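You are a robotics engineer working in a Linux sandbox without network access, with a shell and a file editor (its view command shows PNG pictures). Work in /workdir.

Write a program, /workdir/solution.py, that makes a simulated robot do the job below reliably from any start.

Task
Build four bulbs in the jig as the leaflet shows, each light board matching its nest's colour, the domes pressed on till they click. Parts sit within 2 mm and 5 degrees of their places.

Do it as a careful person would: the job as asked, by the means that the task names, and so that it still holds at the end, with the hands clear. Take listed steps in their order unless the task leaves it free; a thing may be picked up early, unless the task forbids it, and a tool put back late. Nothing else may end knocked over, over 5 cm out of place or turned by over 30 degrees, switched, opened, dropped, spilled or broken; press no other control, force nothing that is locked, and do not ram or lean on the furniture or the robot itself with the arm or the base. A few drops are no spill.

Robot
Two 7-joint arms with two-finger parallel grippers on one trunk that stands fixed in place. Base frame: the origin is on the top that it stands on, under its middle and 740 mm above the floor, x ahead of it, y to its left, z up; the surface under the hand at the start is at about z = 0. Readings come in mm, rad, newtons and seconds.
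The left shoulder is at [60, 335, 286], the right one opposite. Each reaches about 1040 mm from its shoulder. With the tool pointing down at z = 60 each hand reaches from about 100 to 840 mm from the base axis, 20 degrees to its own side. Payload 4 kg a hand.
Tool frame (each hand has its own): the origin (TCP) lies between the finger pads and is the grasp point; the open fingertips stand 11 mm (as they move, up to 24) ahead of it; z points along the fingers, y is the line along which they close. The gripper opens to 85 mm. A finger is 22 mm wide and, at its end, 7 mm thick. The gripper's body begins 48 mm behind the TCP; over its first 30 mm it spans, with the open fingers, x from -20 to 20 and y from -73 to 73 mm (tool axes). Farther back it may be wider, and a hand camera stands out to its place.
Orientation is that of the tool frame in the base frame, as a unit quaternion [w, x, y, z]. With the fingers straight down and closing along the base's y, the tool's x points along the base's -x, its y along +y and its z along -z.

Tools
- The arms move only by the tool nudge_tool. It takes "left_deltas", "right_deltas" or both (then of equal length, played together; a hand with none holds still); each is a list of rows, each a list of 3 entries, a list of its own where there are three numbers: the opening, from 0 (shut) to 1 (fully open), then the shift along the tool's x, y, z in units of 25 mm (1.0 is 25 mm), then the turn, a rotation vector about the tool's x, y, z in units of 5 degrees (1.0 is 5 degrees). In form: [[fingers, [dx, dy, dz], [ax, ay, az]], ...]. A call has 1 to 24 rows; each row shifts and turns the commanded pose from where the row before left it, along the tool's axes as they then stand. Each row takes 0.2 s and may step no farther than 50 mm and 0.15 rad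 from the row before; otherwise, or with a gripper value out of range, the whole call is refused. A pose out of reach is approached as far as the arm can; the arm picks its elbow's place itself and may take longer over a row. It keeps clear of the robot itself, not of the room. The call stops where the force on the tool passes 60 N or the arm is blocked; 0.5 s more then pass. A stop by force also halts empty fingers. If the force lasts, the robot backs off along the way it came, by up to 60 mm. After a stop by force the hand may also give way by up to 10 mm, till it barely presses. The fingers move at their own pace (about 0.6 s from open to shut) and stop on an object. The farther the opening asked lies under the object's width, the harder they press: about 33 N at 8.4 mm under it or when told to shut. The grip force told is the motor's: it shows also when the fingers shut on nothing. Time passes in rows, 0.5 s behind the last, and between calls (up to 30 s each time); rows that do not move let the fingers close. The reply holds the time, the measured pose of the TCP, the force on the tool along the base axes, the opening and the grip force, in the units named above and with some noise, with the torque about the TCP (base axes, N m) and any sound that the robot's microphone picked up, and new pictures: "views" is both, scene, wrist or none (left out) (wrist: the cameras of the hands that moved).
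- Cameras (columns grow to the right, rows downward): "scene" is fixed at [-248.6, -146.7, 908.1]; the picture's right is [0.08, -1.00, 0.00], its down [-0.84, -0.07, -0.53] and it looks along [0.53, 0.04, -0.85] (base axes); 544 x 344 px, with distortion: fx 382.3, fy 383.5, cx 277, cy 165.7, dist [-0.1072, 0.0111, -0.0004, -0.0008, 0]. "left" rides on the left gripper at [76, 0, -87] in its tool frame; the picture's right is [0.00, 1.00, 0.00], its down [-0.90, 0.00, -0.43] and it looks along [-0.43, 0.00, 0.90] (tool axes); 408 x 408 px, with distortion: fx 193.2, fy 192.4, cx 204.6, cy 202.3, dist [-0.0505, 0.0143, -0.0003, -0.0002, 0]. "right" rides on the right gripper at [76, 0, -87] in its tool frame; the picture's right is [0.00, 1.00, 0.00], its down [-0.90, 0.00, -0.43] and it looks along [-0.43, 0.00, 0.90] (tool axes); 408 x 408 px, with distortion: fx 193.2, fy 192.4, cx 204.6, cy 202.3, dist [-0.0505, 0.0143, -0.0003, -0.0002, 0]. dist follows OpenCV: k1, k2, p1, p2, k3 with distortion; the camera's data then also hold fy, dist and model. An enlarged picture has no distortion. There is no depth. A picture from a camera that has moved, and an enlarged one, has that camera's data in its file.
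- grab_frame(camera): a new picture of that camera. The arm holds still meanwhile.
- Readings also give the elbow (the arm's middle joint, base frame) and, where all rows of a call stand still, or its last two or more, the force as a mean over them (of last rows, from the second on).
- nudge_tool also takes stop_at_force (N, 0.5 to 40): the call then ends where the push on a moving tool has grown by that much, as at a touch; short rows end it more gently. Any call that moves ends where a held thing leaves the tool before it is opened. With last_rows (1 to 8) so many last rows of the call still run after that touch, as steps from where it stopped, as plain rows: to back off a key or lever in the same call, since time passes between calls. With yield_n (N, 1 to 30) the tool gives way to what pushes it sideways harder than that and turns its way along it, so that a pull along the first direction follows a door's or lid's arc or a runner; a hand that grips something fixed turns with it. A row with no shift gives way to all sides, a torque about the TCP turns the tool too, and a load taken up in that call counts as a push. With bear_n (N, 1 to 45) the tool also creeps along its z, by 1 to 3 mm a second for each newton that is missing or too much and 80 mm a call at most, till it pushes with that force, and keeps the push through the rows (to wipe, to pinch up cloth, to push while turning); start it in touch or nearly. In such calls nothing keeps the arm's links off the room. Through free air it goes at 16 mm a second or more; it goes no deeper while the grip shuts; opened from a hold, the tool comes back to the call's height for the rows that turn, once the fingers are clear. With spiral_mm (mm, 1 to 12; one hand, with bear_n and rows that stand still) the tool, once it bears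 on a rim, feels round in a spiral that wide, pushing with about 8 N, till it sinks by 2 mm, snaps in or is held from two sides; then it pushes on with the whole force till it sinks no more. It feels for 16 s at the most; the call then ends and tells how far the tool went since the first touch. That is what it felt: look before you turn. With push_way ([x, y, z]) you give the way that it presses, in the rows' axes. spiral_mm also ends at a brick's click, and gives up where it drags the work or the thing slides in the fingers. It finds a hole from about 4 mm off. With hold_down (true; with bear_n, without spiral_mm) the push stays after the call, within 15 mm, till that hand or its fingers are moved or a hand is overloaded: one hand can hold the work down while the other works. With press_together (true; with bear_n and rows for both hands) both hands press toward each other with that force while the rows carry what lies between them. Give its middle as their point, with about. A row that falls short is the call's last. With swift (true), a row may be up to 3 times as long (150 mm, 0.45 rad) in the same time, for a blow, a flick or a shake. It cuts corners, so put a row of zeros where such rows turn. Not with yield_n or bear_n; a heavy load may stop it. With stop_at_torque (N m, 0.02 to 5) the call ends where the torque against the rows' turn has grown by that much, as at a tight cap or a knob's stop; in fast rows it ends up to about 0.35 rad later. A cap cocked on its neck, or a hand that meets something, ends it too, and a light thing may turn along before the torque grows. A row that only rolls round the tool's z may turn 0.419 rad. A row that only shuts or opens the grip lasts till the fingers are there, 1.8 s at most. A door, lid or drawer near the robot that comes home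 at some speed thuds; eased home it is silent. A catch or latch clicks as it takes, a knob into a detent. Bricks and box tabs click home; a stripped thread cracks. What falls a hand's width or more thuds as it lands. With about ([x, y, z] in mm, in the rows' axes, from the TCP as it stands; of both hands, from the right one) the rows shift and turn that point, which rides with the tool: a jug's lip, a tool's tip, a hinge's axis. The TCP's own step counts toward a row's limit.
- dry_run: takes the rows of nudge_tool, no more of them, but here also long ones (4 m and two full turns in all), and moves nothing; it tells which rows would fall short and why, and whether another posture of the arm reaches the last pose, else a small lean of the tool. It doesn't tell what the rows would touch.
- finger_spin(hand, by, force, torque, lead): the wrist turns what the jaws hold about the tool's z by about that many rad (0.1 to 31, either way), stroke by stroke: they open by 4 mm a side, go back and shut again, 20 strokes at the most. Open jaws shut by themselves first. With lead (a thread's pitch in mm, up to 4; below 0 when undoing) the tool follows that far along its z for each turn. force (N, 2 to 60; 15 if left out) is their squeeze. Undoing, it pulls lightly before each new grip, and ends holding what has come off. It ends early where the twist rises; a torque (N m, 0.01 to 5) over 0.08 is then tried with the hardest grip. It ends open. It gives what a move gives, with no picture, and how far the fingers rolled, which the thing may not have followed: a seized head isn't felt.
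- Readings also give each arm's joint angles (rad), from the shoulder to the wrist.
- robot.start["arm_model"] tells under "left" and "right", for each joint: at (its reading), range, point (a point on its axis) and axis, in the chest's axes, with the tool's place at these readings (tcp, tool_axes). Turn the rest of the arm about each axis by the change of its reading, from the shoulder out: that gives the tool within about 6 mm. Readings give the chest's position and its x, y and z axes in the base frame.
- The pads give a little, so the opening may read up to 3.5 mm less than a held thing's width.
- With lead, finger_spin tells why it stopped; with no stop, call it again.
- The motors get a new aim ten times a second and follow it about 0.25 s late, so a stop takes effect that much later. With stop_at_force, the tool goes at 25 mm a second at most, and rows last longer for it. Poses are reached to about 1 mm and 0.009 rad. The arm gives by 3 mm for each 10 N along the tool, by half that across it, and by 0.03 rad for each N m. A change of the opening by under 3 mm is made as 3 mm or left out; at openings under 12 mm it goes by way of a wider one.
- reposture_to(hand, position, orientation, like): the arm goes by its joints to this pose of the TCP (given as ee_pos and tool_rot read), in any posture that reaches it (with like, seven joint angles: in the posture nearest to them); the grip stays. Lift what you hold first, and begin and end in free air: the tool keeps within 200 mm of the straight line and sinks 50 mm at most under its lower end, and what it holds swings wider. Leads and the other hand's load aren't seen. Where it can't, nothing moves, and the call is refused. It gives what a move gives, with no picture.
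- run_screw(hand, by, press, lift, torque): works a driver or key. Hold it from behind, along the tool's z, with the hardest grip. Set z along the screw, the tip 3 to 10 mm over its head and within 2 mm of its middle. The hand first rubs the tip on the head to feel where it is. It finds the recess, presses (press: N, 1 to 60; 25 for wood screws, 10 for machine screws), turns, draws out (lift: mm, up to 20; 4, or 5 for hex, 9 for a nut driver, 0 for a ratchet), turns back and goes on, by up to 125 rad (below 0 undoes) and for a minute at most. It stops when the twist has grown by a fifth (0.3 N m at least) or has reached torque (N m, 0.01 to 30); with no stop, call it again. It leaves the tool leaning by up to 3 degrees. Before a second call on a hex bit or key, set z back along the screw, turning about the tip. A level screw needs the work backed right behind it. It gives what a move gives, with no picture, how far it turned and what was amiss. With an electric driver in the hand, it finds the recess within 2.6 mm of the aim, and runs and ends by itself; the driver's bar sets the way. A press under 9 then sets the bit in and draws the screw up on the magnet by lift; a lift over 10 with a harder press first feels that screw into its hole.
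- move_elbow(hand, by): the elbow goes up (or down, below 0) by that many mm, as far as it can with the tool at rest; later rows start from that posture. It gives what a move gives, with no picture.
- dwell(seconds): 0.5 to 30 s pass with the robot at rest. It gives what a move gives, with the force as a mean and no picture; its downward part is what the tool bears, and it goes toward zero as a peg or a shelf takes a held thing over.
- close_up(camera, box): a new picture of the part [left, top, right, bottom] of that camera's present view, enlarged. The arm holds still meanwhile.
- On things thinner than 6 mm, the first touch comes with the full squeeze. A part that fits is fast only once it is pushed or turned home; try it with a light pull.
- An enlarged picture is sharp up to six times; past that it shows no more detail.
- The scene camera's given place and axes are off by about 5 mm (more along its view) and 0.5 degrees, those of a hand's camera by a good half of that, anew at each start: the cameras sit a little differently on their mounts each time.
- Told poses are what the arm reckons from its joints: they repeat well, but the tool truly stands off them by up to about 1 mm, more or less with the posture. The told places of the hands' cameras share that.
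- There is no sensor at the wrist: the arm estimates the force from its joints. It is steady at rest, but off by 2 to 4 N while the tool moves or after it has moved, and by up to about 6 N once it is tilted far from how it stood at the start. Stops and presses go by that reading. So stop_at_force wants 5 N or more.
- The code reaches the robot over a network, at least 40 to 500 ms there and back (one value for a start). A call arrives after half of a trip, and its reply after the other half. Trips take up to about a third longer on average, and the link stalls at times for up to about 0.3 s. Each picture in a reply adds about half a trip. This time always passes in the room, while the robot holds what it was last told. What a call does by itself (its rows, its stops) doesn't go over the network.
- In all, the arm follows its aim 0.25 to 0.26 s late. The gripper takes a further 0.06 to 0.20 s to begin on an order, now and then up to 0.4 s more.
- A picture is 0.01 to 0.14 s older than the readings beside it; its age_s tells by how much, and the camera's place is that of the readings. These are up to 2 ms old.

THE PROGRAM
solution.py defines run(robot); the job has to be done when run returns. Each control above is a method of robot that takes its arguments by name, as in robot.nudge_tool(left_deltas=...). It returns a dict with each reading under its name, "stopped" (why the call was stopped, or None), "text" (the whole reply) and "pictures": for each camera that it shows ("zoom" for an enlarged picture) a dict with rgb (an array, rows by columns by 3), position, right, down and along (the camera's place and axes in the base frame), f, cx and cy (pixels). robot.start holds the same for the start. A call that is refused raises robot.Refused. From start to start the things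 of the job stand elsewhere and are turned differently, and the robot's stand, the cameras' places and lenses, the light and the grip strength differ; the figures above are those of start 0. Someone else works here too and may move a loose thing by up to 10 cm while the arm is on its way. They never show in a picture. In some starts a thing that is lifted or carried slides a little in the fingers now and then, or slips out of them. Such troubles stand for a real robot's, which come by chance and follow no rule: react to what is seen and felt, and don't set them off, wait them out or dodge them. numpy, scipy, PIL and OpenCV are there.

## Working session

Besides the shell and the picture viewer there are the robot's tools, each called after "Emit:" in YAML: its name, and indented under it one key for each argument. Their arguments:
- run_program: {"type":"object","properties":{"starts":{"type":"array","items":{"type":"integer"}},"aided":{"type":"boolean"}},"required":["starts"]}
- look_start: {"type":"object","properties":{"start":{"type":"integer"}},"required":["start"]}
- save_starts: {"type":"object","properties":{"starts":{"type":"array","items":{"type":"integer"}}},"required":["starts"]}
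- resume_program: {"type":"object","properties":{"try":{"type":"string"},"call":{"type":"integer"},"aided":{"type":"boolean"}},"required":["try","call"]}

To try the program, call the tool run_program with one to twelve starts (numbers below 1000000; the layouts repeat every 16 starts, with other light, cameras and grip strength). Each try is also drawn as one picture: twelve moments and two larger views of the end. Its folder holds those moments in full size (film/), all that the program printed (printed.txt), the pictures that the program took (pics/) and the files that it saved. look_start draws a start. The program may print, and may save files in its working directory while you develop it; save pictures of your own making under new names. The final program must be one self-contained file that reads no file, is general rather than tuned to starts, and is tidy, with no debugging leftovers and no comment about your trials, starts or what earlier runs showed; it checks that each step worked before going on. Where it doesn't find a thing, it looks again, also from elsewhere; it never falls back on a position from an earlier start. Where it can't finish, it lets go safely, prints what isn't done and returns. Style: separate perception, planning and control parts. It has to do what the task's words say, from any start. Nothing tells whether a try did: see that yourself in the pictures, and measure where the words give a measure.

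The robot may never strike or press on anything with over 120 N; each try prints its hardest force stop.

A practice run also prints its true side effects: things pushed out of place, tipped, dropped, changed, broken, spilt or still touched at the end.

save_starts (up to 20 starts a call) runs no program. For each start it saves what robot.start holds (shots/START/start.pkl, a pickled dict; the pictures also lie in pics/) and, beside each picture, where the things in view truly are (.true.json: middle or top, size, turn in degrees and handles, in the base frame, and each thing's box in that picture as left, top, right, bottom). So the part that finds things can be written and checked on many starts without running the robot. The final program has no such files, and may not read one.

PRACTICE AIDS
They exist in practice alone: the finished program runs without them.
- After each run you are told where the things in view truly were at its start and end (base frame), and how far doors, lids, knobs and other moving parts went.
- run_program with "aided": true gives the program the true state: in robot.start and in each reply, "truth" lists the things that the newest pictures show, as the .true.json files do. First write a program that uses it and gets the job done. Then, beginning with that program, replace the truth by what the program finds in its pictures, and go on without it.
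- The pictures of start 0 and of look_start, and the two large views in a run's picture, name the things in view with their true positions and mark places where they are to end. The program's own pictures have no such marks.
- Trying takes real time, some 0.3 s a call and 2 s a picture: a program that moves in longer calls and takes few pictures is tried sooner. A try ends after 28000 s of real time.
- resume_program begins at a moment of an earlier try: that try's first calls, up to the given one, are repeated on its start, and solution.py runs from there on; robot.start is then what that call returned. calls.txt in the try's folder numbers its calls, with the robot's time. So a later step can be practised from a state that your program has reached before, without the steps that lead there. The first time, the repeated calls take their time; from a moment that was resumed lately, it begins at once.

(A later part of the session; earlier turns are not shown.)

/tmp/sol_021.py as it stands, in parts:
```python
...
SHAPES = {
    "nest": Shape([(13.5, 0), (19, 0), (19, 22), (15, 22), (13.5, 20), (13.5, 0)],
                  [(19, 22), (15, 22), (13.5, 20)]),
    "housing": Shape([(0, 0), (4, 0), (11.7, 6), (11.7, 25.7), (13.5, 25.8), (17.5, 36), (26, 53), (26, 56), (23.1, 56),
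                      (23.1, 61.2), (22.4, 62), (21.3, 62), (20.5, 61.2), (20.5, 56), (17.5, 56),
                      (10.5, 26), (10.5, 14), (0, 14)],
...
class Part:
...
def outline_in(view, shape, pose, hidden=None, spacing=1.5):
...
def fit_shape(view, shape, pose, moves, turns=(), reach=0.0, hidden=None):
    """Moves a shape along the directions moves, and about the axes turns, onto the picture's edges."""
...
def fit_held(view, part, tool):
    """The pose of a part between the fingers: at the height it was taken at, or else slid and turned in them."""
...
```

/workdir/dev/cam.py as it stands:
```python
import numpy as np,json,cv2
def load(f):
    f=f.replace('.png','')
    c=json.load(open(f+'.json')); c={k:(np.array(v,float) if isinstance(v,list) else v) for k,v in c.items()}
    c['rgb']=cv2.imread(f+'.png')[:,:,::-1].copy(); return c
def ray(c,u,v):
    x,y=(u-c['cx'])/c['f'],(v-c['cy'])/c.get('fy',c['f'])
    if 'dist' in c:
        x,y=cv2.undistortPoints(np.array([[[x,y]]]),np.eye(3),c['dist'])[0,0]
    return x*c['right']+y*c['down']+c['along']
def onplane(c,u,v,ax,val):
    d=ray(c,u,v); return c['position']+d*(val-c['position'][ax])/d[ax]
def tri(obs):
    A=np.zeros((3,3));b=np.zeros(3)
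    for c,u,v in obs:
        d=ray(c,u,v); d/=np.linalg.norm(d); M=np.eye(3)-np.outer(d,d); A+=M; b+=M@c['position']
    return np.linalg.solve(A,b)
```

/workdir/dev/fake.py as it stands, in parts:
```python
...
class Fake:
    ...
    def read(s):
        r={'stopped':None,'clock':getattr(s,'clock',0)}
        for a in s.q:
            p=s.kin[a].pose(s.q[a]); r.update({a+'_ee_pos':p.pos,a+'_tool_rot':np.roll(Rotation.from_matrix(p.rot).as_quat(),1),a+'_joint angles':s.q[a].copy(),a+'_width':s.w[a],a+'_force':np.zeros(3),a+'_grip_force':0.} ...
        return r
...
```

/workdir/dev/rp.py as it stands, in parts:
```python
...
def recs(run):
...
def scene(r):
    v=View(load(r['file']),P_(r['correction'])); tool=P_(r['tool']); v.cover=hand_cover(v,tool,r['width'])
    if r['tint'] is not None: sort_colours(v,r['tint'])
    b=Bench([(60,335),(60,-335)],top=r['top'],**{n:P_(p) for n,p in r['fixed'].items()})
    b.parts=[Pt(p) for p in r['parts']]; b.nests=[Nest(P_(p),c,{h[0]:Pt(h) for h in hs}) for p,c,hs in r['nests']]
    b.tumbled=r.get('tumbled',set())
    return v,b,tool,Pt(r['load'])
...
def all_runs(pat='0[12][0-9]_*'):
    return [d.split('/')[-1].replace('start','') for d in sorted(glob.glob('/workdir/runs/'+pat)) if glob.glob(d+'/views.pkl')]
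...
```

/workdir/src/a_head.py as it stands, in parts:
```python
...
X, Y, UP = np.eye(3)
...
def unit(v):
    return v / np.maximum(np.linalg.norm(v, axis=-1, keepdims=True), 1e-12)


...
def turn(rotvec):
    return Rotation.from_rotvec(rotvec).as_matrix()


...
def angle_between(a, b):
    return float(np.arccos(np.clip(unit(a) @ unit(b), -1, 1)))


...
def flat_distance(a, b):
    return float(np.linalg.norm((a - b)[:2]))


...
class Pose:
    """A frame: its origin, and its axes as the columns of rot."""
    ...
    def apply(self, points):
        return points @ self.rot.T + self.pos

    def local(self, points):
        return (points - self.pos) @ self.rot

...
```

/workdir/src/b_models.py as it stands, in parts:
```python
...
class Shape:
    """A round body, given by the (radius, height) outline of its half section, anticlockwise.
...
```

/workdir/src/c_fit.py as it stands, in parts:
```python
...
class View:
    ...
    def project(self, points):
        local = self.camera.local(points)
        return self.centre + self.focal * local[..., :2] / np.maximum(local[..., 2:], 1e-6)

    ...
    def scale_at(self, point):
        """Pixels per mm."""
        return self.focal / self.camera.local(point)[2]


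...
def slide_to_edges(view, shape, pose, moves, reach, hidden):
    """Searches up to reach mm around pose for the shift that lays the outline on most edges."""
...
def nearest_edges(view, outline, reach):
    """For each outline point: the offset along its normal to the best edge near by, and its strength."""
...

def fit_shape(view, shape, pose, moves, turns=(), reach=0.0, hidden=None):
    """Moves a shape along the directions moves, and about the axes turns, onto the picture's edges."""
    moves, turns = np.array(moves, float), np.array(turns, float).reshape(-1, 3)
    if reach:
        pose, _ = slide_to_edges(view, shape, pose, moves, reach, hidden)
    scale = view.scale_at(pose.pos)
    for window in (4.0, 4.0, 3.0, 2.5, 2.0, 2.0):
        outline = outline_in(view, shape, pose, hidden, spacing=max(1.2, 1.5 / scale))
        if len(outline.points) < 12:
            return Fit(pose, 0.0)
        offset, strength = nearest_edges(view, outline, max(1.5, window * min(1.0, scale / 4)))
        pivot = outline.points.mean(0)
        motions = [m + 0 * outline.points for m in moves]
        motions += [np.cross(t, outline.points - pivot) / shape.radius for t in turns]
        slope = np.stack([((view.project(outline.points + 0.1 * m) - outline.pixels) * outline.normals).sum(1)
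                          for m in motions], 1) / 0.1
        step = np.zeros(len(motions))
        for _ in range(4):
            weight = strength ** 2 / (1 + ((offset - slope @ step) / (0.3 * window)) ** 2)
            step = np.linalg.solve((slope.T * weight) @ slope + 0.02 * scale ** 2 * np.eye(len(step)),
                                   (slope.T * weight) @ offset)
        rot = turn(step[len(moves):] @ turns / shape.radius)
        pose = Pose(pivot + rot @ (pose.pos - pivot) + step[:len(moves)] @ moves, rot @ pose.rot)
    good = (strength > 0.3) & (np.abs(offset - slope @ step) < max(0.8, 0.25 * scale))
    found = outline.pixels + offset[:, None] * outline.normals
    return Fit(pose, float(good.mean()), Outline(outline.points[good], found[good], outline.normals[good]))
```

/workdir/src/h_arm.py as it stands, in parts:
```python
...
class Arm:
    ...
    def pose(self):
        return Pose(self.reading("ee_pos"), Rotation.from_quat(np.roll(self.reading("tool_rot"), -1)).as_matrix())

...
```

Emit:
resume_program:
  try: "runs/021_start117"
  call: 381
  aided: true

```text
start 117: the program ran to its end; ended at 767 s after 1 calls; force stops 0; side effects: none; picture: runs/023_start117/film.png
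truly, at the start (base frame, mm): bulb housing middle [147.0, 89.0, 37.0], turned -43.0 degrees; lamp driver middle [208.0, -125.0, 20.0], turned -53.0 degrees; heat sink middle [317.0, -236.0, 7.0], turned -174.0 degrees; orange light board middle [535.0, -314.0, 7.0], turned -42.0 degrees; bulb housing middle [387.0, -36.0, 31.0], turned -83.0 degrees; lamp driver middle [388.0, -221.0, 20.0], turned -74.0 degrees; heat sink middle [157.0, -64.0, 7.0], turned -6.0 degrees; orange light board middle [581.0, -234.0, 7.0], turned -139.0 degrees; bulb housing middle [278.0, 154.0, 31.0], turned -55.0 degrees; lamp driver middle [116.0, 175.0, 20.0], turned 30.0 degrees; heat sink middle [208.0, -224.0, 7.0], turned -11.0 degrees; blue light board middle [726.0, -217.0, 7.0], turned 148.0 degrees; bulb housing middle [317.0, 51.0, 31.0], turned 135.0 degrees; lamp driver middle [54.0, 54.0, 20.0], turned -146.0 degrees; heat sink middle [493.0, -430.0, 7.0], turned 109.0 degrees; blue light board middle [217.0, -343.0, 7.0], turned 109.0 degrees
truly, at the end (base frame, mm): bulb housing middle [324.0, -58.0, 41.0], turned -57.0 degrees; bulb housing middle [437.0, -171.0, 41.0], turned -97.0 degrees; heat sink middle [325.0, -58.0, 73.0], turned -21.0 degrees; orange light board middle [325.0, -58.0, 84.0], turned -79.0 degrees; bulb housing middle [493.0, -227.0, 41.0], turned -75.0 degrees; bulb housing middle [381.0, -115.0, 41.0], turned 120.0 degrees; bulb dome middle [437.0, -171.0, 88.0], turned 98.0 degrees; bulb dome middle [493.0, -227.0, 88.0], turned 80.0 degrees; bulb dome middle [386.0, -115.0, 92.0], turned 42.0 degrees; bulb dome middle [777.0, -334.0, 22.0], turned -11.0 degrees; leaflet middle [546.0, 40.0, 133.0], turned -47.0 degrees; housing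 carrier middle [203.0, 91.0, 12.0], turned -43.0 degrees
['arm_model', 'chest axes', 'chest position', 'clock', 'left_ee_pos', 'left_elbow', 'left_force', 'left_grip_force', 'left_joint angles', 'left_mean force', 'left_moment', 'left_tool_rot', 'left_width', 'pictures', "right joints allow a turn about the tool's z of", 'right_ee_pos', 'right_elbow', 'right_force', 'right_grip_force', 'right_joint angles', 'right_mean force', 'right_moment', 'right_tool_rot', 'right_width', 'stopped', 'text', 'truth']
[381.8, -114.3, 161.7] [-0.01, 0.989, -0.129, -0.077] 0.0
{'name': 'bulb housing', 'centre': [381.0, -115.0, 41.0], 'size': [52.0, 52.0, 62.0], 'yaw': 120.0, 'tilt': 0, 'foot_top_z': [10.0, 72.0]}
{'name': 'bulb dome', 'centre': [386.0, -115.0, 92.0], 'size': [55.0, 55.0, 45.0], 'yaw': 42.0, 'tilt': 8, 'foot_top_z': [64.0, 119.0]}
```

Emit:
resume_program:
  try: "runs/021_start117"
  call: 395
  aided: true

```text
start 117: the program ran to its end; ended at 782 s after 1 calls; force stops 0; side effects: none; picture: runs/024_start117/film.png
truly, at the start (base frame, mm): bulb housing middle [147.0, 89.0, 37.0], turned -43.0 degrees; lamp driver middle [208.0, -125.0, 20.0], turned -53.0 degrees; heat sink middle [317.0, -236.0, 7.0], turned -174.0 degrees; orange light board middle [535.0, -314.0, 7.0], turned -42.0 degrees; bulb housing middle [387.0, -36.0, 31.0], turned -83.0 degrees; lamp driver middle [388.0, -221.0, 20.0], turned -74.0 degrees; heat sink middle [157.0, -64.0, 7.0], turned -6.0 degrees; orange light board middle [581.0, -234.0, 7.0], turned -139.0 degrees; bulb housing middle [278.0, 154.0, 31.0], turned -55.0 degrees; lamp driver middle [116.0, 175.0, 20.0], turned 30.0 degrees; heat sink middle [208.0, -224.0, 7.0], turned -11.0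 degrees; blue light board middle [726.0, -217.0, 7.0], turned 148.0 degrees; bulb housing middle [317.0, 51.0, 31.0], turned 135.0 degrees; lamp driver middle [54.0, 54.0, 20.0], turned -146.0 degrees; heat sink middle [493.0, -430.0, 7.0], turned 109.0 degrees; blue light board middle [217.0, -343.0, 7.0], turned 109.0 degrees
truly, at the end (base frame, mm): bulb housing middle [324.0, -58.0, 41.0], turned -57.0 degrees; bulb housing middle [437.0, -171.0, 41.0], turned -97.0 degrees; heat sink middle [325.0, -58.0, 73.0], turned -21.0 degrees; orange light board middle [325.0, -58.0, 84.0], turned -79.0 degrees; bulb housing middle [493.0, -227.0, 41.0], turned -75.0 degrees; bulb housing middle [382.0, -115.0, 41.0], turned 121.0 degrees; bulb dome middle [437.0, -171.0, 88.0], turned 98.0 degrees; bulb dome middle [493.0, -227.0, 88.0], turned 80.0 degrees; bulb dome middle [386.0, -115.0, 90.0], turned 40.0 degrees; bulb dome middle [777.0, -334.0, 22.0], turned -11.0 degrees; leaflet middle [546.0, 40.0, 133.0], turned -47.0 degrees; housing carrier middle [203.0, 91.0, 12.0], turned -43.0 degrees
['arm_model', 'chest axes', 'chest position', 'clock', 'left_ee_pos', 'left_elbow', 'left_force', 'left_grip_force', 'left_joint angles', 'left_moment', 'left_tool_rot', 'left_width', 'pictures', "right joints allow a turn about the tool's z of", 'right_ee_pos', 'right_elbow', 'right_force', 'right_grip_force', 'right_joint angles', 'right_moment', 'right_tool_rot', 'right_width', 'stopped', 'text', 'truth']
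[380.1, -114.3, 150.1] [0.0, 1.0, -0.001, 0.0] 0.0
{'name': 'bulb housing', 'centre': [382.0, -115.0, 41.0], 'size': [52.0, 52.0, 62.0], 'yaw': 121.0, 'tilt': 5, 'foot_top_z': [7.0, 75.0]}
{'name': 'bulb dome', 'centre': [386.0, -115.0, 90.0], 'size': [55.0, 55.0, 45.0], 'yaw': 40.0, 'tilt': 5, 'foot_top_z': [64.0, 115.0]}
```

```bash
cd /workdir; cp /tmp/sol_021.py solution.py; cat dev/util.py | head -40; cat dev/t_held.py | head -30; cat > dev/v_dome.py <<'E'
exec(open('/workdir/dev/rp.py').read())
def note(*a): pass
ims=[]
for a in sys.argv[1:]:
    run,n=a.split(':'); r=[r for r in recs(run) if r['n']==int(n)][0]
    v,b,tool,L=scene(r); h=Part(L.kind,tool@L.pose)
    lev=fit_shape(v,SHAPES[h.kind],h.pose,(X,Y),reach=3.,hidden=v.cover); best=fit_held(v,h,tool)
    im=(255*(v.rgb/255.)**0.6).astype(np.uint8)[...,::-1].copy(); k=680/im.shape[0]; im=cv2.resize(im,None,fx=k,fy=k,interpolation=cv2.INTER_CUBIC)
    for p,c in((lev.pose,(0,255,0)),(best,(0,0,255))):
        for q in outline_in(v,SHAPES[h.kind],p,v.cover,2.5).pixels: cv2.circle(im,tuple(np.round((q+.5)*k-.5).astype(int)),1,c,-1)
    ims.append(im)
cv2.imwrite('/tmp/m.png',np.hstack(ims))
E
export OMP_NUM_THREADS=1; python3 dev/v_dome.py 021_117:64 021_117:62
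```

```text
import sys,glob,json,pickle,time
sys.path.insert(0,'/workdir/dev')
for _f in sorted(glob.glob('/workdir/src/*.py')): exec(compile(open(_f).read(),_f,'exec'))
from cam import load
np.set_printoptions(precision=2,suppress=True,linewidth=160)
def draw(view,items,gamma=0.7,s=2,hidden=None):
    im=cv2.resize((255*(view.rgb/255.)**gamma).astype(np.uint8),None,fx=s,fy=s,interpolation=cv2.INTER_CUBIC)
    for shape,pose in items:
        o=outline_in(view,shape,pose,hidden,max(1.5,3/view.scale_at(pose.pos)))
        for u,v in o.pixels: cv2.circle(im,(int((u+.5)*s),int((v+.5)*s)),1 if s>1 else 0,(255,0,0),-1)
    return im
def show(ims,cols,out='/tmp/m.png'):
    h=max(i.shape[0] for i in ims); w=max(i.shape[1] for i in ims)
    W=np.zeros((h*((len(ims)+cols-1)//cols),w*cols,3),np.uint8)
    for k,i in enumerate(ims): W[(k//cols)*h:(k//cols)*h+i.shape[0],(k%cols)*w:(k%cols)*w+i.shape[1]]=i
    cv2.imwrite(out,W[:,:,::-1])
def note(*a): print(*a)
exec(open('/workdir/dev/rp.py').read())
name=lambda t:t['name'].split()[-1]
def held_recs(runs):
    for run in runs:
        for r in recs(run):
            if ' held ' in r['next'] and r.get('truth'):
                tool=P_(r['tool']); L=Pt(r['load']); h=Part(L.kind,tool@L.pose,L.colour)
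                T=[t for t in r['truth'] if name(t)==h.kind and np.linalg.norm(np.array(t['centre'])-h.middle)<25]
                yield run,r,tool,h,(T[0] if T else None)
if __name__=='__main__':
    runs=[d.split('/')[-1].replace('start','') for d in sorted(glob.glob(f'/workdir/runs/{sys.argv[1]}_*')) if glob.glob(d+'/views.pkl')]
    first=True
    for run,r,tool,h,t in held_recs(runs):
        if t is None: print(run,r['n'],h.kind,'no truth'); continue
        if first: print(t); first=False
        d=tool.rot.T@(np.array(t['centre'])-h.middle)
        if np.linalg.norm(d)>2.0 or t['tilt']>2: print(run,r['n'],r['side'][0],h.kind,f"lean {np.degrees(angle_between(tool.axis,-UP)):.0f}",d.round(1),'tilt',t['tilt'],f"w {r['width']:.1f}",r['next'][9:])
```

View /tmp/m.png

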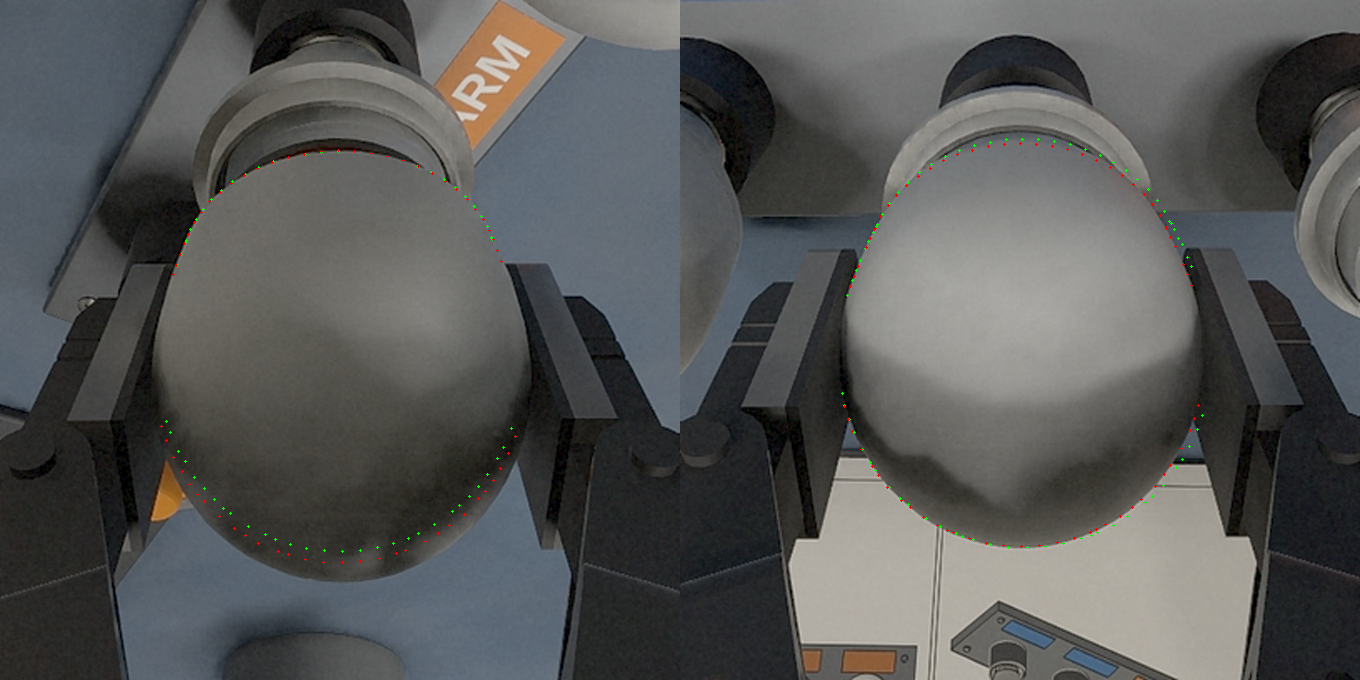

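```bash
cd /workdir; export OMP_NUM_THREADS=1; cat > dev/t_dome.py <<'E'
exec(open('/workdir/dev/rp.py').read())
def note(*a): pass
run,n=sys.argv[1].split(':'); r=[r for r in recs(run) if r['n']==int(n)][0]
v,b,tool,L=scene(r); h=Part(L.kind,tool@L.pose); S=SHAPES[h.kind]
print(L.pose.pos, L.middle, r['width'], 'truth',tool.local(np.array([381,-115,113.])))
closing=tool.rot[:,1]; sight=unit(h.middle-v.camera.pos); across=np.array([unit(np.cross(closing,sight)),closing]); out=[]
for d,a in itertools.product(range(-12,13,3),np.arange(-.5,.51,.1)):
    rot=turn(a*closing); p=Pose(h.middle+rot@(h.pose.pos-h.middle)+d*sight,rot@h.pose.rot)
    p,s=slide_to_edges(v,S,p,across,9.,v.cover); f=fit_shape(v,S,p,tool.rot.T,[closing],hidden=v.cover)
    out.append((f.support,s,d,a,tool.rot.T@(Part(h.kind,f.pose).middle-h.middle),np.degrees(closing@np.cross(h.pose.axis,f.pose.axis))))
for o in sorted(out,key=lambda o:-o[0])[:14]: print(f'{o[0]:.2f} {o[1]:.2f} {o[2]} {o[3]:.1f}',o[4],f'{o[5]:.1f}')
print()
for o in sorted(out,key=lambda o:-o[1])[:8]: print(f'{o[0]:.2f} {o[1]:.2f} {o[2]} {o[3]:.1f}',o[4],f'{o[5]:.1f}')
E
python3 dev/t_dome.py 021_117:64; for r in 016 017 018 019 020; do ls -d runs/${r}_* 2>/dev/null | head -1; done; python3 dev/t_held.py 020
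```

```text
[ 6.14  0.01 25.99] [ 1.47 -0.    4.24] 52.0 truth [ 1.75 -0.55 -1.5 ]
0.61 0.41 0 -0.0 [-3.2   0.29 -1.72] -3.7
0.61 0.42 -3 -0.0 [-1.2   0.82 -6.07] -4.3
0.61 0.31 -3 0.2 [-1.2   0.82 -6.08] -4.3
0.60 0.35 0 -0.1 [-3.2   0.29 -1.72] -3.6
0.60 0.40 -3 -0.1 [-1.18  0.78 -6.05] -4.7
0.60 0.36 -3 0.1 [-1.18  0.78 -6.05] -4.6
0.60 0.38 -3 -0.2 [-3.2   0.29 -1.72] -3.6
0.59 0.43 -6 0.1 [-1.18  1.07 -6.37] -2.2
0.58 0.42 -6 -0.1 [-1.15  1.11 -6.44] -1.9
0.58 0.31 -6 0.2 [-1.15  1.1  -6.42] -2.0
0.57 0.30 -9 0.1 [-1.13  1.13 -6.48] -1.8
0.57 0.27 -9 0.2 [-1.15  1.1  -6.42] -2.0
0.57 0.47 -6 -0.0 [-1.14  1.12 -6.46] -1.9
0.57 0.33 -3 -0.3 [-1.19  0.73 -6.01] -5.0

0.57 0.47 -6 -0.0 [-1.14  1.12 -6.46] -1.9
0.59 0.43 -6 0.1 [-1.18  1.07 -6.37] -2.2
0.61 0.42 -3 -0.0 [-1.2   0.82 -6.07] -4.3
0.58 0.42 -6 -0.1 [-1.15  1.11 -6.44] -1.9
0.54 0.42 0 0.2 [-5.91  0.48 -3.05] 8.2
0.44 0.41 -6 -0.2 [ 3.51  0.36 -8.54] -19.4
0.61 0.41 0 -0.0 [-3.2   0.29 -1.72] -3.7
0.60 0.40 -3 -0.1 [-1.18  0.78 -6.05] -4.7
runs/017_start48
runs/018_start32
runs/020_start100
{'name': 'bulb housing', 'centre': [324.0, -58.0, 77.0], 'size': [52.0, 52.0, 62.0], 'yaw': 178.0, 'tilt': 0, 'foot_top_z': [46.0, 108.0]}
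020_100 52 r sink lean 0 [-0.6 -0.2 -2.7] tilt 0 w 39.3 d FREE [-0.7 -0.2 -2.6] tilt [-0.  -0.2  0. ] sup 0.85 level 0.46
020_100 97 dome no truth
020_100 99 dome no truth
020_100 101 dome no truth
020_101 60 dome no truth
020_101 65 dome no truth
020_101 66 dome no truth
020_101 68 dome no truth
020_103 61 dome no truth
020_103 63 dome no truth
020_103 65 dome no truth
020_106 62 dome no truth
020_106 64 dome no truth
020_106 66 dome no truth
020_106 68 dome no truth
020_108 42 r sink lean 0 [ 0.7 -0.7 -1.8] tilt 0 w 40.0 d FREE [-0.5  0.4 -0.6] tilt [ 0.  -0.5 -0. ] sup 0.86 level 0.68
020_108 60 dome no truth
020_108 62 dome no truth
020_108 63 dome no truth
020_108 67 dome no truth
020_41 30 l driver lean 12 [ 1.7  0.3 -1.8] tilt 1 w 19.6 d level [-0.  -1.3  0. ] tilt [0. 0. 0.] sup 0.78 level 0.78
020_41 42 r sink lean 12 [ 0.1 -0.5 -3.7] tilt 0 w 39.2 d FREE [-1.1  0.2 -3. ] tilt [-0.  -0.3 -0. ] sup 0.83 level 0.42
020_41 60 dome no truth
020_41 62 dome no truth
020_41 64 dome no truth
020_41 66 dome no truth
020_66 42 r sink lean 24 [ 1.9  0.6 -1.6] tilt 1 w 39.5 d FREE [ 0.7  0.3 -1. ] tilt [-0.  -0.3 -0. ] sup 0.72 level 0.53
020_66 60 dome no truth
020_66 62 dome no truth
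020_66 64 dome no truth
020_66 66 dome no truth
020_77 19 r housing lean 0 [ 2.  -0.3 -5.4] tilt 1 w 50.4 d FREE [ 1.1 -0.6 -5.6] tilt [-0.8 -0.4  0. ] sup 0.57 level 0.25
020_77 22 r housing lean 0 [ 2.1 -0.3 -6.2] tilt 0 w 50.0 d FREE [ 1.7 -0.6 -5.7] tilt [-0.1 -0.1  0. ] sup 0.54 level 0.21
020_77 63 dome no truth
020_77 65 dome no truth
020_77 67 dome no truth
020_77 69 dome no truth
```

```bash
cd /workdir; export OMP_NUM_THREADS=1; cat > dev/t_dome2.py <<'E'
exec(open('/workdir/dev/rp.py').read())
def note(*a): pass
D=[]
for run in all_runs('0[12][0189]_*'):
    for r in recs(run):
        if ' held ' in r['next'] and r['load'] and r['load'][0]=='dome':
            v,b,tool,L=scene(r); D.append((run,r['n'],v,tool,Part('dome',tool@L.pose)))
print(len(D))
def shape(p):
    r0,r1,R,zc,H=p; arc=np.radians(np.arange(0,91,7.5))
    return Shape([(0,30),(23.5,20),(23.5,0),(r0,0),(r1,8.3),*zip(R*np.cos(arc),zc+H*np.sin(arc))],[(23.5,0),(r0,0)])
import collections
S=SHAPES['dome']; res=collections.defaultdict(list)
for run,n,v,tool,h in D:
    f=fit_shape(v,S,h.pose,(X,Y),reach=3.,hidden=v.cover)
    o=outline_in(v,S,f.pose,v.cover,1.2); sc=v.scale_at(h.middle)
    off,st=nearest_edges(v,o,2.2*sc)
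    c=v.project(Part('dome',f.pose).middle); sg=np.sign(((o.pixels-c)*o.normals).sum(1))
    loc=f.pose.local(o.points); lean=round(np.degrees(angle_between(tool.axis,-UP))/12)*12
    top=(loc[:,2]<1)&(st>.3); bot=(loc[:,2]>30)&(st>.3); mid=(loc[:,2]>1)&(loc[:,2]<30)&(st>.3)
    m=lambda k:np.median((off*sg/sc)[k]) if k.sum()>3 else np.nan
    print(run,n,lean,f'sup {f.support:.2f} n {len(off)} rim {m(top):.1f} ({(loc[:,2]<1).sum()}) mid {m(mid):.1f} ({((loc[:,2]>1)&(loc[:,2]<30)).sum()}) cap {m(bot):.1f} ({(loc[:,2]>30).sum()})',tool.rot.T@(f.pose.pos-h.pose.pos))
E
python3 dev/t_dome2.py | awk 'NR%2==1' | head -60
```

```text
104
018_32 68 0 sup 0.46 n 155 rim -0.0 (51) mid -0.2 (39) cap -0.0 (65) [-0.69 -0.1   0.  ]
018_32 74 12 sup 0.65 n 147 rim 0.1 (41) mid -0.0 (55) cap -0.1 (51) [0.02 0.18 0.01]
018_41 68 0 sup 0.52 n 140 rim -0.0 (51) mid -0.0 (32) cap -0.1 (57) [-0.07 -0.5  -0.  ]
018_41 74 0 sup 0.48 n 150 rim -0.0 (51) mid -0.1 (42) cap -0.0 (57) [-0.19  0.34 -0.  ]
018_64 73 0 sup 0.45 n 155 rim 0.1 (51) mid -0.1 (43) cap 0.2 (61) [-1.27  1.39  0.01]
018_64 79 12 sup 0.47 n 152 rim -0.0 (39) mid -0.1 (62) cap -0.1 (51) [-0.71  0.42 -0.15]
018_66 65 0 sup 0.53 n 152 rim 0.0 (53) mid -0.1 (36) cap -0.2 (63) [-0.41  0.96 -0.  ]
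018_66 71 0 sup 0.56 n 156 rim -0.1 (53) mid -0.2 (38) cap -0.2 (65) [ 0.33 -0.43  0.  ]
018_69 66 0 sup 0.63 n 155 rim 0.1 (53) mid -0.1 (39) cap 0.1 (63) [-0.67  0.29 -0.  ]
018_69 72 12 sup 0.42 n 158 rim -0.0 (57) mid -0.2 (32) cap 0.5 (69) [ 0.21 -0.25 -0.04]
018_71 64 0 sup 0.53 n 153 rim 0.0 (53) mid -0.1 (37) cap 0.0 (63) [-0.42  0.74  0.  ]
018_71 68 0 sup 0.54 n 145 rim -0.1 (53) mid -0.0 (31) cap -0.1 (61) [-0.06 -0.5   0.  ]
018_71 74 0 sup 0.50 n 155 rim 0.2 (53) mid -0.1 (39) cap -0.0 (63) [-1.36  0.71 -0.  ]
018_78 68 0 sup 0.63 n 147 rim -0.1 (53) mid -0.0 (29) cap -0.1 (65) [-1.13  1.08 -0.  ]
018_78 74 0 sup 0.59 n 157 rim -0.1 (53) mid -0.0 (39) cap 0.0 (65) [-1.16  1.38 -0.  ]
020_100 99 0 sup 0.47 n 153 rim -0.1 (51) mid -0.2 (37) cap 0.0 (65) [-0.97  0.21 -0.  ]
020_101 60 0 sup 0.63 n 160 rim -0.1 (53) mid -0.1 (42) cap -0.0 (65) [-0.18  0.89 -0.  ]
020_101 63 0 sup 0.57 n 152 rim 0.3 (53) mid -0.1 (34) cap -0.1 (65) [-0.94 -0.71  0.  ]
020_101 66 12 sup 0.55 n 152 rim -0.1 (57) mid -0.1 (28) cap -0.1 (67) [ 0.26  0.16 -0.06]
020_103 61 0 sup 0.49 n 152 rim 0.2 (53) mid -0.1 (36) cap 0.2 (63) [-1.42  0.29 -0.01]
020_103 65 0 sup 0.56 n 158 rim 0.0 (53) mid -0.3 (40) cap -0.1 (65) [-0.58  0.19  0.  ]
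020_106 62 0 sup 0.56 n 153 rim -0.0 (51) mid -0.1 (45) cap 0.0 (57) [-0.11 -0.42 -0.  ]
020_106 66 0 sup 0.51 n 146 rim 0.0 (51) mid -0.3 (36) cap -0.1 (59) [-0.03  0.6   0.  ]
020_108 60 0 sup 0.50 n 153 rim -0.0 (53) mid -0.1 (35) cap -0.3 (65) [-0.46  1.24 -0.  ]
020_108 63 0 sup 0.50 n 160 rim -0.1 (53) mid 0.0 (44) cap -0.3 (63) [0.06 0.33 0.  ]
020_108 67 12 sup 0.44 n 146 rim -0.0 (43) mid -0.3 (54) cap -0.5 (49) [-1.08  0.03 -0.23]
020_41 62 0 sup 0.50 n 141 rim -0.0 (51) mid -0.1 (31) cap 0.0 (59) [-1.03  0.93  0.  ]
020_41 66 0 sup 0.61 n 158 rim -0.0 (51) mid -0.1 (48) cap -0.0 (59) [-0.06  1.36 -0.  ]
020_66 62 0 sup 0.44 n 157 rim 0.0 (53) mid -0.1 (41) cap -0.1 (63) [-0.85 -0.42  0.  ]
020_66 66 0 sup 0.61 n 160 rim 0.2 (53) mid -0.1 (42) cap -0.1 (65) [-1.73  0.42 -0.01]
020_77 65 0 sup 0.47 n 146 rim -0.2 (53) mid -0.0 (32) cap -0.2 (61) [-0.04  0.7  -0.  ]
020_77 69 0 sup 0.47 n 150 rim 0.1 (53) mid -0.2 (36) cap 0.0 (61) [0.7  0.36 0.  ]
021_112 64 0 sup 0.52 n 160 rim -0.2 (51) mid 0.0 (42) cap -0.7 (67) [ 0.12 -0.08  0.  ]
021_112 67 0 sup 0.57 n 156 rim 0.1 (51) mid -0.1 (42) cap -0.1 (63) [-0.48  0.99 -0.  ]
021_112 71 0 sup 0.47 n 152 rim 0.1 (51) mid -0.1 (38) cap 0.0 (63) [-1.36  0.45  0.  ]
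021_112 73 0 sup 0.58 n 159 rim -0.1 (51) mid -0.0 (45) cap -0.1 (63) [-0.03 -0.02 -0.  ]
021_113 62 0 sup 0.42 n 155 rim 0.2 (53) mid -0.1 (37) cap 0.0 (65) [-0.52  0.57  0.  ]
021_113 64 0 sup 0.56 n 162 rim -0.0 (51) mid -0.0 (46) cap -0.2 (65) [0.37 0.09 0.01]
021_113 68 0 sup 0.54 n 155 rim 0.4 (53) mid -0.1 (39) cap -0.1 (63) [-1.42  0.13  0.01]
021_114 60 0 sup 0.59 n 158 rim -0.0 (53) mid -0.1 (42) cap 0.1 (63) [-1.1   0.96  0.  ]
021_114 66 0 sup 0.49 n 145 rim -0.0 (53) mid -0.1 (29) cap 0.0 (63) [-0.83  0.88 -0.  ]
021_115 60 0 sup 0.49 n 169 rim 0.1 (51) mid -0.1 (51) cap -0.1 (67) [-0.09  0.75  0.  ]
021_115 64 12 sup 0.51 n 152 rim 0.1 (41) mid -0.2 (58) cap -0.2 (53) [0.14 0.7  0.03]
021_116 65 0 sup 0.54 n 155 rim 0.1 (53) mid -0.1 (39) cap -0.0 (63) [-0.1   0.47  0.  ]
021_116 69 0 sup 0.56 n 159 rim -0.1 (53) mid -0.1 (41) cap -0.1 (65) [-0.08  1.12  0.  ]
021_117 60 0 sup 0.50 n 159 rim 0.1 (53) mid -0.1 (43) cap 0.0 (63) [-1.39  1.    0.01]
021_117 64 12 sup 0.47 n 137 rim -0.0 (57) mid 0.2 (13) cap 0.7 (67) [-4.7   0.32  1.  ]
021_118 65 0 sup 0.56 n 154 rim -0.0 (53) mid -0.1 (38) cap -0.0 (63) [-0.36 -0.4  -0.  ]
021_118 69 0 sup 0.50 n 153 rim -0.1 (53) mid -0.1 (37) cap -0.5 (63) [-0.63  0.87  0.  ]
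021_118 71 0 sup 0.44 n 156 rim -0.1 (53) mid 0.0 (42) cap -0.4 (61) [ 0.21 -0.03 -0.  ]
021_119 62 0 sup 0.67 n 164 rim 0.0 (53) mid -0.0 (48) cap 0.0 (63) [-0.61  0.97 -0.  ]
021_119 66 0 sup 0.56 n 163 rim -0.1 (53) mid -0.1 (45) cap -0.1 (65) [-0.39  1.18 -0.  ]
```

```bash
cd /workdir; python3 - <<'E'
import glob,re,numpy as np,collections
cnt=collections.Counter()
for f in sorted(glob.glob('runs/0[12][0-9]_*/log.txt')):
    kind=None; L=open(f).read().split('\n')
    for i,l in enumerate(L):
        m=re.match(r'\d+ (housing|driver|sink|board|dome) \[.*tilt (\d+) (\w+) .*lean (\d+)',l)
        if m: kind=m.group(1); info=m.groups()[1:]; cnt[kind]+=1
        if 'grasped' in l: g=l.split('grasped')[1][:22]
        m=re.search(r'held FREE \[(.*?)\] tilt \[(.*?)\] (.*)',l)
        if m and kind!='dome':
            d=np.array(m.group(1).split(),float)
            if np.linalg.norm(d)>1.9: print(f[5:-8],l.split()[0],kind,*info,g,d,np.array(m.group(2).split(),float),m.group(3))
        if "isn't in the" in l: print(f[5:-8],'    ',l[:90],*info,g,L[i-1][:30])
print(cnt)
E
```

```text
Traceback (most recent call last):
  File "<stdin>", line 13, in <module>
NameError: name 'info' is not defined
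```

```bash
cd /workdir; cat > dev/slides.py <<'E'
import glob,re,numpy as np,collections,sys
cnt=collections.Counter()
for f in sorted(glob.glob(f'runs/{sys.argv[1]}_*/log.txt')):
    kind=None; L=open(f).read().split('\n'); info=(); g=''
    for i,l in enumerate(L):
        m=re.match(r'\d+ (housing|driver|sink|board|dome) \[.*tilt (\d+) (\w+) .*lean (\d+)',l)
        if m: kind=m.group(1); info=m.groups()[1:]; cnt[kind]+=1
        if 'grasped' in l: g=l.split('grasped')[1][:22]
        m=re.search(r'held FREE \[(.*?)\] tilt \[(.*?)\] (.*)',l)
        if m and kind:
            d=np.array(m.group(1).split(),float)
            if np.linalg.norm(d)>(1.9 if kind!='dome' else 3.2): print(f[5:-8],l.split()[0],kind,*info,g,d,np.array(m.group(2).split(),float),m.group(3))
        if "isn't in the" in l: print(f[5:-8],'    ',l[:90],*info,g,L[i-1][:30])
print(cnt)
E
python3 dev/slides.py '0[12][0189]'
```

```text
018_start64      445 SETBACK the sink isn't in the left hand: the fingers are at 31.5 mm 0 left 0  width 39.5 force 26 l 434   seen [-0.7  3.2 -0. ] sc
020_start100      164 SETBACK the housing isn't in the right hand; the opening is 43.9 mm 0 right 0  width 50.5 force 24 l 155   seen [ 1.8 -1.6  0. ] sc
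020_start100 726 sink 0 right 0  width 39.3 force 32 l [-0.7 -0.2 -2.6] [-0.  -0.2  0. ] sup 0.85 level 0.46
020_start101 262 driver 0 right 12  width 19.5 force 26 l [-2.   0.2  4.3] [0.  1.2 0. ] sup 0.85 level 0.62
020_start101 327 driver 0 right 24  width 19.5 force 26 l [-1.5 -0.4  2.8] [-0.   0.8 -0. ] sup 0.86 level 0.66
020_start106 358 driver 0 right 24  width 19.8 force 20 l [-1.7  0.6  5.2] [0.  0.9 0. ] sup 0.90 level 0.52
020_start106 394 driver 0 right 12  width 19.4 force 20 l [-1.1  0.6  2.4] [0.  0.5 0. ] sup 0.81 level 0.69
020_start108 251 driver 0 right 12  width 19.6 force 23 l [-1.5  0.6  3.4] [-0.   0.9 -0. ] sup 0.80 level 0.58
020_start41 520 sink 0 right 12  width 39.6 force 32 l [-1.1  0.2 -3. ] [-0.  -0.3 -0. ] sup 0.83 level 0.42
020_start77 154 housing 0 right 0  width 50.4 force 24 l [ 1.1 -0.6 -5.6] [-0.8 -0.4  0. ] sup 0.57 level 0.25
020_start77 190 housing 0 right 0  width 50.0 force 24 l [ 1.7 -0.6 -5.7] [-0.1 -0.1  0. ] sup 0.54 level 0.21
020_start77      229 SETBACK the housing isn't in the left hand; the opening is 44.0 mm 0 left 12  width 50.0 force 24 l 220   seen [ 0.6 -0.5  0. ] sc
020_start77 287 housing 74 left 29  width 51.7 force 37 l [-5.8  0.3  3.2] [ 0.2 -0.2 -0.2] sup 0.65 level 0.12
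020_start77 445 driver 0 right 36  width 19.6 force 41 l [-1.4 -0.7  2.6] [0.  0.6 0. ] sup 0.91 level 0.71
021_start112      608 SETBACK the sink isn't in the right hand; the opening is 31.7 mm 0 right 0  width 39.7 force 31 l 597   seen [-3.  -1.5  0. ] sc
021_start113 442 driver 0 right 24  width 19.6 force 34 l [-1.2 -0.3  3.2] [-0.   1.5 -0. ] sup 0.96 level 0.71
021_start113 504 sink 0 right 24  width 39.1 force 33 l [ 0.2 -0.6 -2.1] [0. 1. 0.] sup 0.69 level 0.56
021_start113      524 SETBACK the sink isn't in the right hand; the opening is 32.4 mm 0 right 0  width 39.1 force 33 l 514   seen [-2.7  0.8  0. ] sc
021_start116 547 driver 0 right 12  width 19.5 force 33 l [-2.   0.4  3.8] [-0.   1.3 -0. ] sup 0.83 level 0.68
021_start117 386 driver 0 right 12  width 19.7 force 34 l [-3.4 -0.8  4.4] [-0.   1.3 -0. ] sup 0.79 level 0.63
021_start117 760 dome 0 right 12  width 52.0 force 19 l [-3.2  0.3 -1.7] [ 0.  -3.7  0. ] sup 0.61 level 0.47
021_start118      234 SETBACK the housing isn't in the right hand; the opening is 43.5 mm 74 right 38  width 50.5 force 24 l 228   grasped width 50.5 force
021_start118 544 driver 0 right 24  width 19.5 force 33 l [-1.5 -0.5  3.4] [0.  0.9 0. ] sup 0.94 level 0.51
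021_start118 647 sink 0 right 12  width 39.5 force 41 l [ 0.6 -0.3 -1.8] [-0.   0.2 -0. ] sup 0.68 level 0.33
021_start118 702 board 0 right 0  width 13.5 force 30 l [-1.5  0.9  1.7] [ 0.  -0.1  0. ] sup 0.76 level 0.60
021_start118 730 board 0 right 0  width 14.0 force 31 l [-2.2  1.2  3.4] [ 0.  -0.1 -0. ] sup 0.63 level 0.50
021_start119 355 driver 0 right 12  width 19.5 force 15 l [-0.5  1.   2.9] [0.  0.8 0. ] sup 0.77 level 0.62
Counter({'housing': 112, 'board': 105, 'dome': 104, 'sink': 94, 'driver': 91})
```

```bash
cd /workdir; export OMP_NUM_THREADS=1; grep -A12 "SETBACK the sink" runs/021_start11[23]/log.txt | grep -v pic | cut -c1-170 | grep "sink \[" | head -4; grep -B4 "SETBACK the sink" runs/021_start11[23]/log.txt | grep "sink \[" | cut -c1-100
cat > dev/t_slide.py <<'E'
exec(open('/workdir/dev/rp.py').read())
import multiprocessing as mp
def note(*a): pass
if len(sys.argv)>2: exec(open(sys.argv[2]).read())
KINDS=sys.argv[1].split(',')
REAL={'020_100:52','020_108:42','020_41:42','020_66:42','020_77:19','020_77:22','021_117:64'}
def one(run):
    out=[]; rng=np.random.default_rng(int(run.split('_')[1])); seen=set()
    for r in recs(run):
        if ' held ' not in r['next'] or r['load'][0] not in KINDS or f"{run}:{r['n']}" in REAL or 'down end' in r['prev']: continue
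        v,b,tool,L=scene(r); h=Part(L.kind,tool@L.pose)
        if abs(r['width']-HOLDS[h.kind].width)>4: continue
        ref=fit_shape(v,SHAPES[h.kind],h.pose,(X,Y),reach=3.,hidden=v.cover)
        if ref.support<.4 or (h.kind in('sink','housing') and 'FREE' in r['next']): continue
        for mode in range(3):
            d=[np.zeros(3),np.array([rng.uniform(-1,1),0,rng.choice([-1,1,1])*rng.uniform(2,7)]),np.array([rng.uniform(-4,4),0,rng.uniform(-4,4)])][mode]
            rot=turn(tool.rot[:,1]*[0,rng.normal(0,.02),rng.uniform(-.14,.14)][mode]); pin=h.pose.apply(HOLDS[h.kind].pinch*UP)
            prior=Part(h.kind,Pose(pin+rot@(h.pose.pos-pin)+tool.rot@d,rot@h.pose.rot)); t=time.time()
            p=fit_held(v,prior,tool)
            out.append((h.kind,mode,flat_distance(p.pos,ref.pose.pos),abs(p.pos[2]-ref.pose.pos[2]),np.degrees(angle_between(p.axis,ref.pose.axis)),time.time()-t,f"{run}:{r['n']}"))
    return out
with mp.Pool(2) as Q: D=sum(Q.map(one,all_runs('02[01]_*')),[])
for k in KINDS:
    for mode in range(3):
        d=[x for x in D if x[:2]==(k,mode)]; e=np.array([x[2:6] for x in d])
        print(k,mode,len(d),'side',np.percentile(e[:,0],[50,90,100]),'z',np.percentile(e[:,1],[50,90,100]),'tilt',np.percentile(e[:,2],[50,90,100]),'bad',(e[:,0]>1.6).sum(),f't {e[:,3].mean():.1f}',[x[6] for x in d if x[2]>1.6][:3])
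E
time python3 dev/t_slide.py dome
```

```text
runs/021_start112/log.txt-612 sink [ 330.4 -246.7    6.8] tilt 0 right 0 cost 0.2 lean 0 slant 0
runs/021_start113/log.txt-529 look round [ 347.2 -198.8    6.9] ['board [ 544.8 -174.7    6.4] 0 0.51', 'sink [ 258.8 -196.4    6.8] 0 0.47', 'board [ 245.7 -344.2    6.5
runs/021_start113/log.txt-529 sink [ 258.8 -196.4    6.8] tilt 0 left 1 cost 0.6 lean 0 slant 0
runs/021_start112/log.txt-593 sink [ 389.9 -324.9    6.8] tilt 0 right 0 cost 0.2 lean 0 slant 0
runs/021_start113/log.txt-510 sink [ 349.7 -199.3    6.8] tilt 0 right 1 cost 0.2 lean 0 slant 0
dome 0 62 side [0.   1.   1.44] z [0.   1.38 2.6 ] tilt [0.   1.46 3.83] bad 0 t 0.3 []
dome 1 62 side [0.85 2.12 4.48] z [1.03 3.8  6.84] tilt [1.41 3.12 5.61] bad 12 t 0.3 ['020_100:99', '020_100:101', '020_101:62']
dome 2 62 side [0.88 2.26 3.53] z [1.24 3.21 5.48] tilt [1.82 5.77 9.99] bad 11 t 0.3 ['020_103:65', '020_108:62', '020_108:65']
real	0m30.110s
user	0m57.619s
sys	0m0.435s
```

```bash
cd /workdir; export OMP_NUM_THREADS=1; cat > /tmp/p1.py <<'E'
import os
TOL=float(os.environ.get('TOL',.5)); STR=float(os.environ.get('STR',.3)); PEN=float(os.environ.get('PEN',.04))
src=open('/workdir/src/c_fit.py').read(); src=src[src.index('def fit_shape'):].replace('0.25 * scale','TOL * scale').replace('strength > 0.3','strength > STR'); exec(src)
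def fit_held(view, part, tool):
    shape, closing = SHAPES[part.kind], tool.rot[:, 1]
    sight = unit(part.middle - view.camera.pos)
    across = np.array([unit(np.cross(closing, sight)), closing])
    turns = np.array([closing, unit(np.cross(closing, part.pose.axis))])[:1 + (part.kind == "housing")]
    def starts(angles,count):
        found = []
        for depth, *a in itertools.product((-7.5,-5,-2.5,0,2.5,5,7.5), *[angles] * len(turns)):
            rot = turn(a @ turns)
            pose = Pose(part.middle + rot @ (part.pose.pos - part.middle) + depth * sight, rot @ part.pose.rot)
            found.append(slide_to_edges(view, shape, pose, across, 7.0, view.cover))
        return [pose for pose, _ in sorted(found, key=lambda start: -start[1])[:count]]
    fits=[(fit_shape(view, shape, part.pose, (X, Y), reach=3.0, hidden=view.cover),0)]
    fits+=[(fit_shape(view, shape, pose, tool.rot.T, hidden=view.cover),1) for pose in starts((0,),7)]
    fits+=[(fit_shape(view, shape, pose, tool.rot.T, turns, hidden=view.cover),2) for pose in starts((-.2,-.1,0,.1,.2),6)]
    def belief(e):
        fit,k=e
        slide = np.linalg.norm(Part(part.kind, fit.pose).middle - part.middle)
        return fit.support - PEN*k - 0.006 * slide - 0.4 * angle_between(fit.pose.axis, part.pose.axis)
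    best = max(fits, key=belief)[0]
    return best.pose if best.support > 0.3 else part.pose
E
for t in "0.25 0.3" "0.5 0.3" "0.5 0.15" ; do set -- $t; echo $t; TOL=$1 STR=$2 python3 dev/t_slide.py dome /tmp/p1.py; done
```

```text
0.25 0.3
dome 0 62 side [0.47 1.32 1.75] z [0.58 1.42 2.36] tilt [0.   0.   1.47] bad 2 t 0.5 ['020_108:65', '021_118:69']
dome 1 62 side [0.82 1.65 2.75] z [1.02 1.69 5.3 ] tilt [1.05 2.   3.15] bad 10 t 0.5 ['020_101:62', '020_106:68', '020_108:65']
dome 2 62 side [1.02 1.72 3.07] z [1.39 2.29 5.4 ] tilt [3.19 6.47 7.61] bad 12 t 0.5 ['020_101:65', '020_108:65', '020_41:62']
0.5 0.3
dome 0 62 side [0.61 1.48 1.96] z [0.7  1.63 2.56] tilt [0.   0.   3.35] bad 4 t 0.5 ['020_101:60', '021_118:65', '021_118:67']
dome 1 62 side [0.81 1.65 2.28] z [0.93 1.68 4.66] tilt [0.93 2.05 3.15] bad 9 t 0.5 ['020_101:62', '020_101:65', '020_106:68']
dome 2 62 side [0.82 1.78 2.42] z [0.97 1.99 3.42] tilt [3.56 6.53 7.89] bad 12 t 0.5 ['020_100:101', '020_101:60', '020_101:65']
0.5 0.15
dome 0 62 side [0.55 1.42 1.96] z [0.62 1.6  2.56] tilt [0.   0.   3.35] bad 4 t 0.5 ['020_101:60', '021_118:65', '021_118:67']
dome 1 62 side [0.82 1.65 2.27] z [0.98 1.72 5.93] tilt [0.94 2.   3.15] bad 9 t 0.5 ['020_101:62', '020_101:65', '020_106:68']
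dome 2 62 side [0.87 1.81 2.45] z [1.02 2.15 3.68] tilt [3.7  6.53 7.89] bad 12 t 0.5 ['020_100:101', '020_101:60', '020_101:65']
```

```bash
cd /workdir; export OMP_NUM_THREADS=1; cat > dev/t_dome3.py <<'E'
exec(open('/workdir/dev/rp.py').read())
def note(*a): pass
D=[]
for run in all_runs('0[12][0189]_*'):
    for r in recs(run):
        if ' held ' in r['next'] and r['load'] and r['load'][0]=='dome' and (run,r['n'])!=('021_117',64):
            v,b,tool,L=scene(r); D.append((run,r['n'],v,tool,Part('dome',tool@L.pose)))
def shape(p):
    r0,r1,R,zc,H,e=p; arc=np.radians(np.arange(0,91,7.5))
    return Shape([(0,30),(23.5,20),(23.5,0),(r0,0),(r1,8.3),*zip(R*np.cos(arc)**e,zc+H*np.sin(arc)**e)],[(23.5,0),(r0,0)])
for p in eval(sys.argv[1]):
    S=shape(p); o=[]
    for run,n,v,tool,h in D:
        f=fit_shape(v,S,h.pose,(X,Y),reach=3.,hidden=v.cover); g=fit_shape(v,S,f.pose,tool.rot.T,hidden=v.cover); g=fit_shape(v,S,g.pose,tool.rot.T,hidden=v.cover)
        k=fit_shape(v,S,g.pose,tool.rot.T,[tool.rot[:,1]],hidden=v.cover)
        o.append([f.support,g.support,k.support,*(tool.rot.T@(f.pose.pos-h.pose.pos))[:1],*(tool.rot.T@(g.pose.pos-h.pose.pos))[::2],np.degrees(tool.rot[:,1]@np.cross(h.pose.axis,k.pose.axis))])
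    o=np.array(o); print(p,o.mean(0),o.std(0)[3:],flush=True)
E
python3 dev/t_dome3.py "[(26.5,27.2,27.5,16.6,27.9,1),(26.5,27.1,27.35,16.6,27.9,1),(26.5,27.0,27.2,16.6,27.9,1),(26.3,27.0,27.35,17.1,27.4,1),(26.3,26.9,27.35,17.4,27.4,1),(26.6,27.0,27.35,17.2,27.3,1),(26.0,27.0,27.35,16.6,28.2,1)]"
```

```text
(26.5, 27.2, 27.5, 16.6, 27.9, 1) [ 0.53  0.58  0.59 -0.49 -0.97  0.53  0.29] [0.56 0.7  0.68 1.67]
(26.5, 27.1, 27.35, 16.6, 27.9, 1) [ 0.54  0.59  0.61 -0.52 -0.88  0.41 -0.01] [0.7  0.73 0.58 2.12]
(26.5, 27.0, 27.2, 16.6, 27.9, 1) [ 0.57  0.61  0.63 -0.59 -0.77  0.25 -0.59] [0.59 0.61 0.6  2.23]
(26.3, 27.0, 27.35, 17.1, 27.4, 1) [ 0.54  0.57  0.58 -0.32 -0.64  0.41  0.19] [0.64 0.73 0.59 1.58]
(26.3, 26.9, 27.35, 17.4, 27.4, 1) [ 0.52  0.58  0.59 -0.12 -0.59  0.63 -0.06] [0.64 0.77 0.65 1.76]
(26.6, 27.0, 27.35, 17.2, 27.3, 1) [ 0.5   0.56  0.58 -0.43 -0.85  0.58 -1.09] [0.64 0.72 0.55 1.93]
(26.0, 27.0, 27.35, 16.6, 28.2, 1) [ 0.54  0.59  0.62 -0.2  -0.52  0.32  2.58] [0.58 0.69 0.55 1.92]
```

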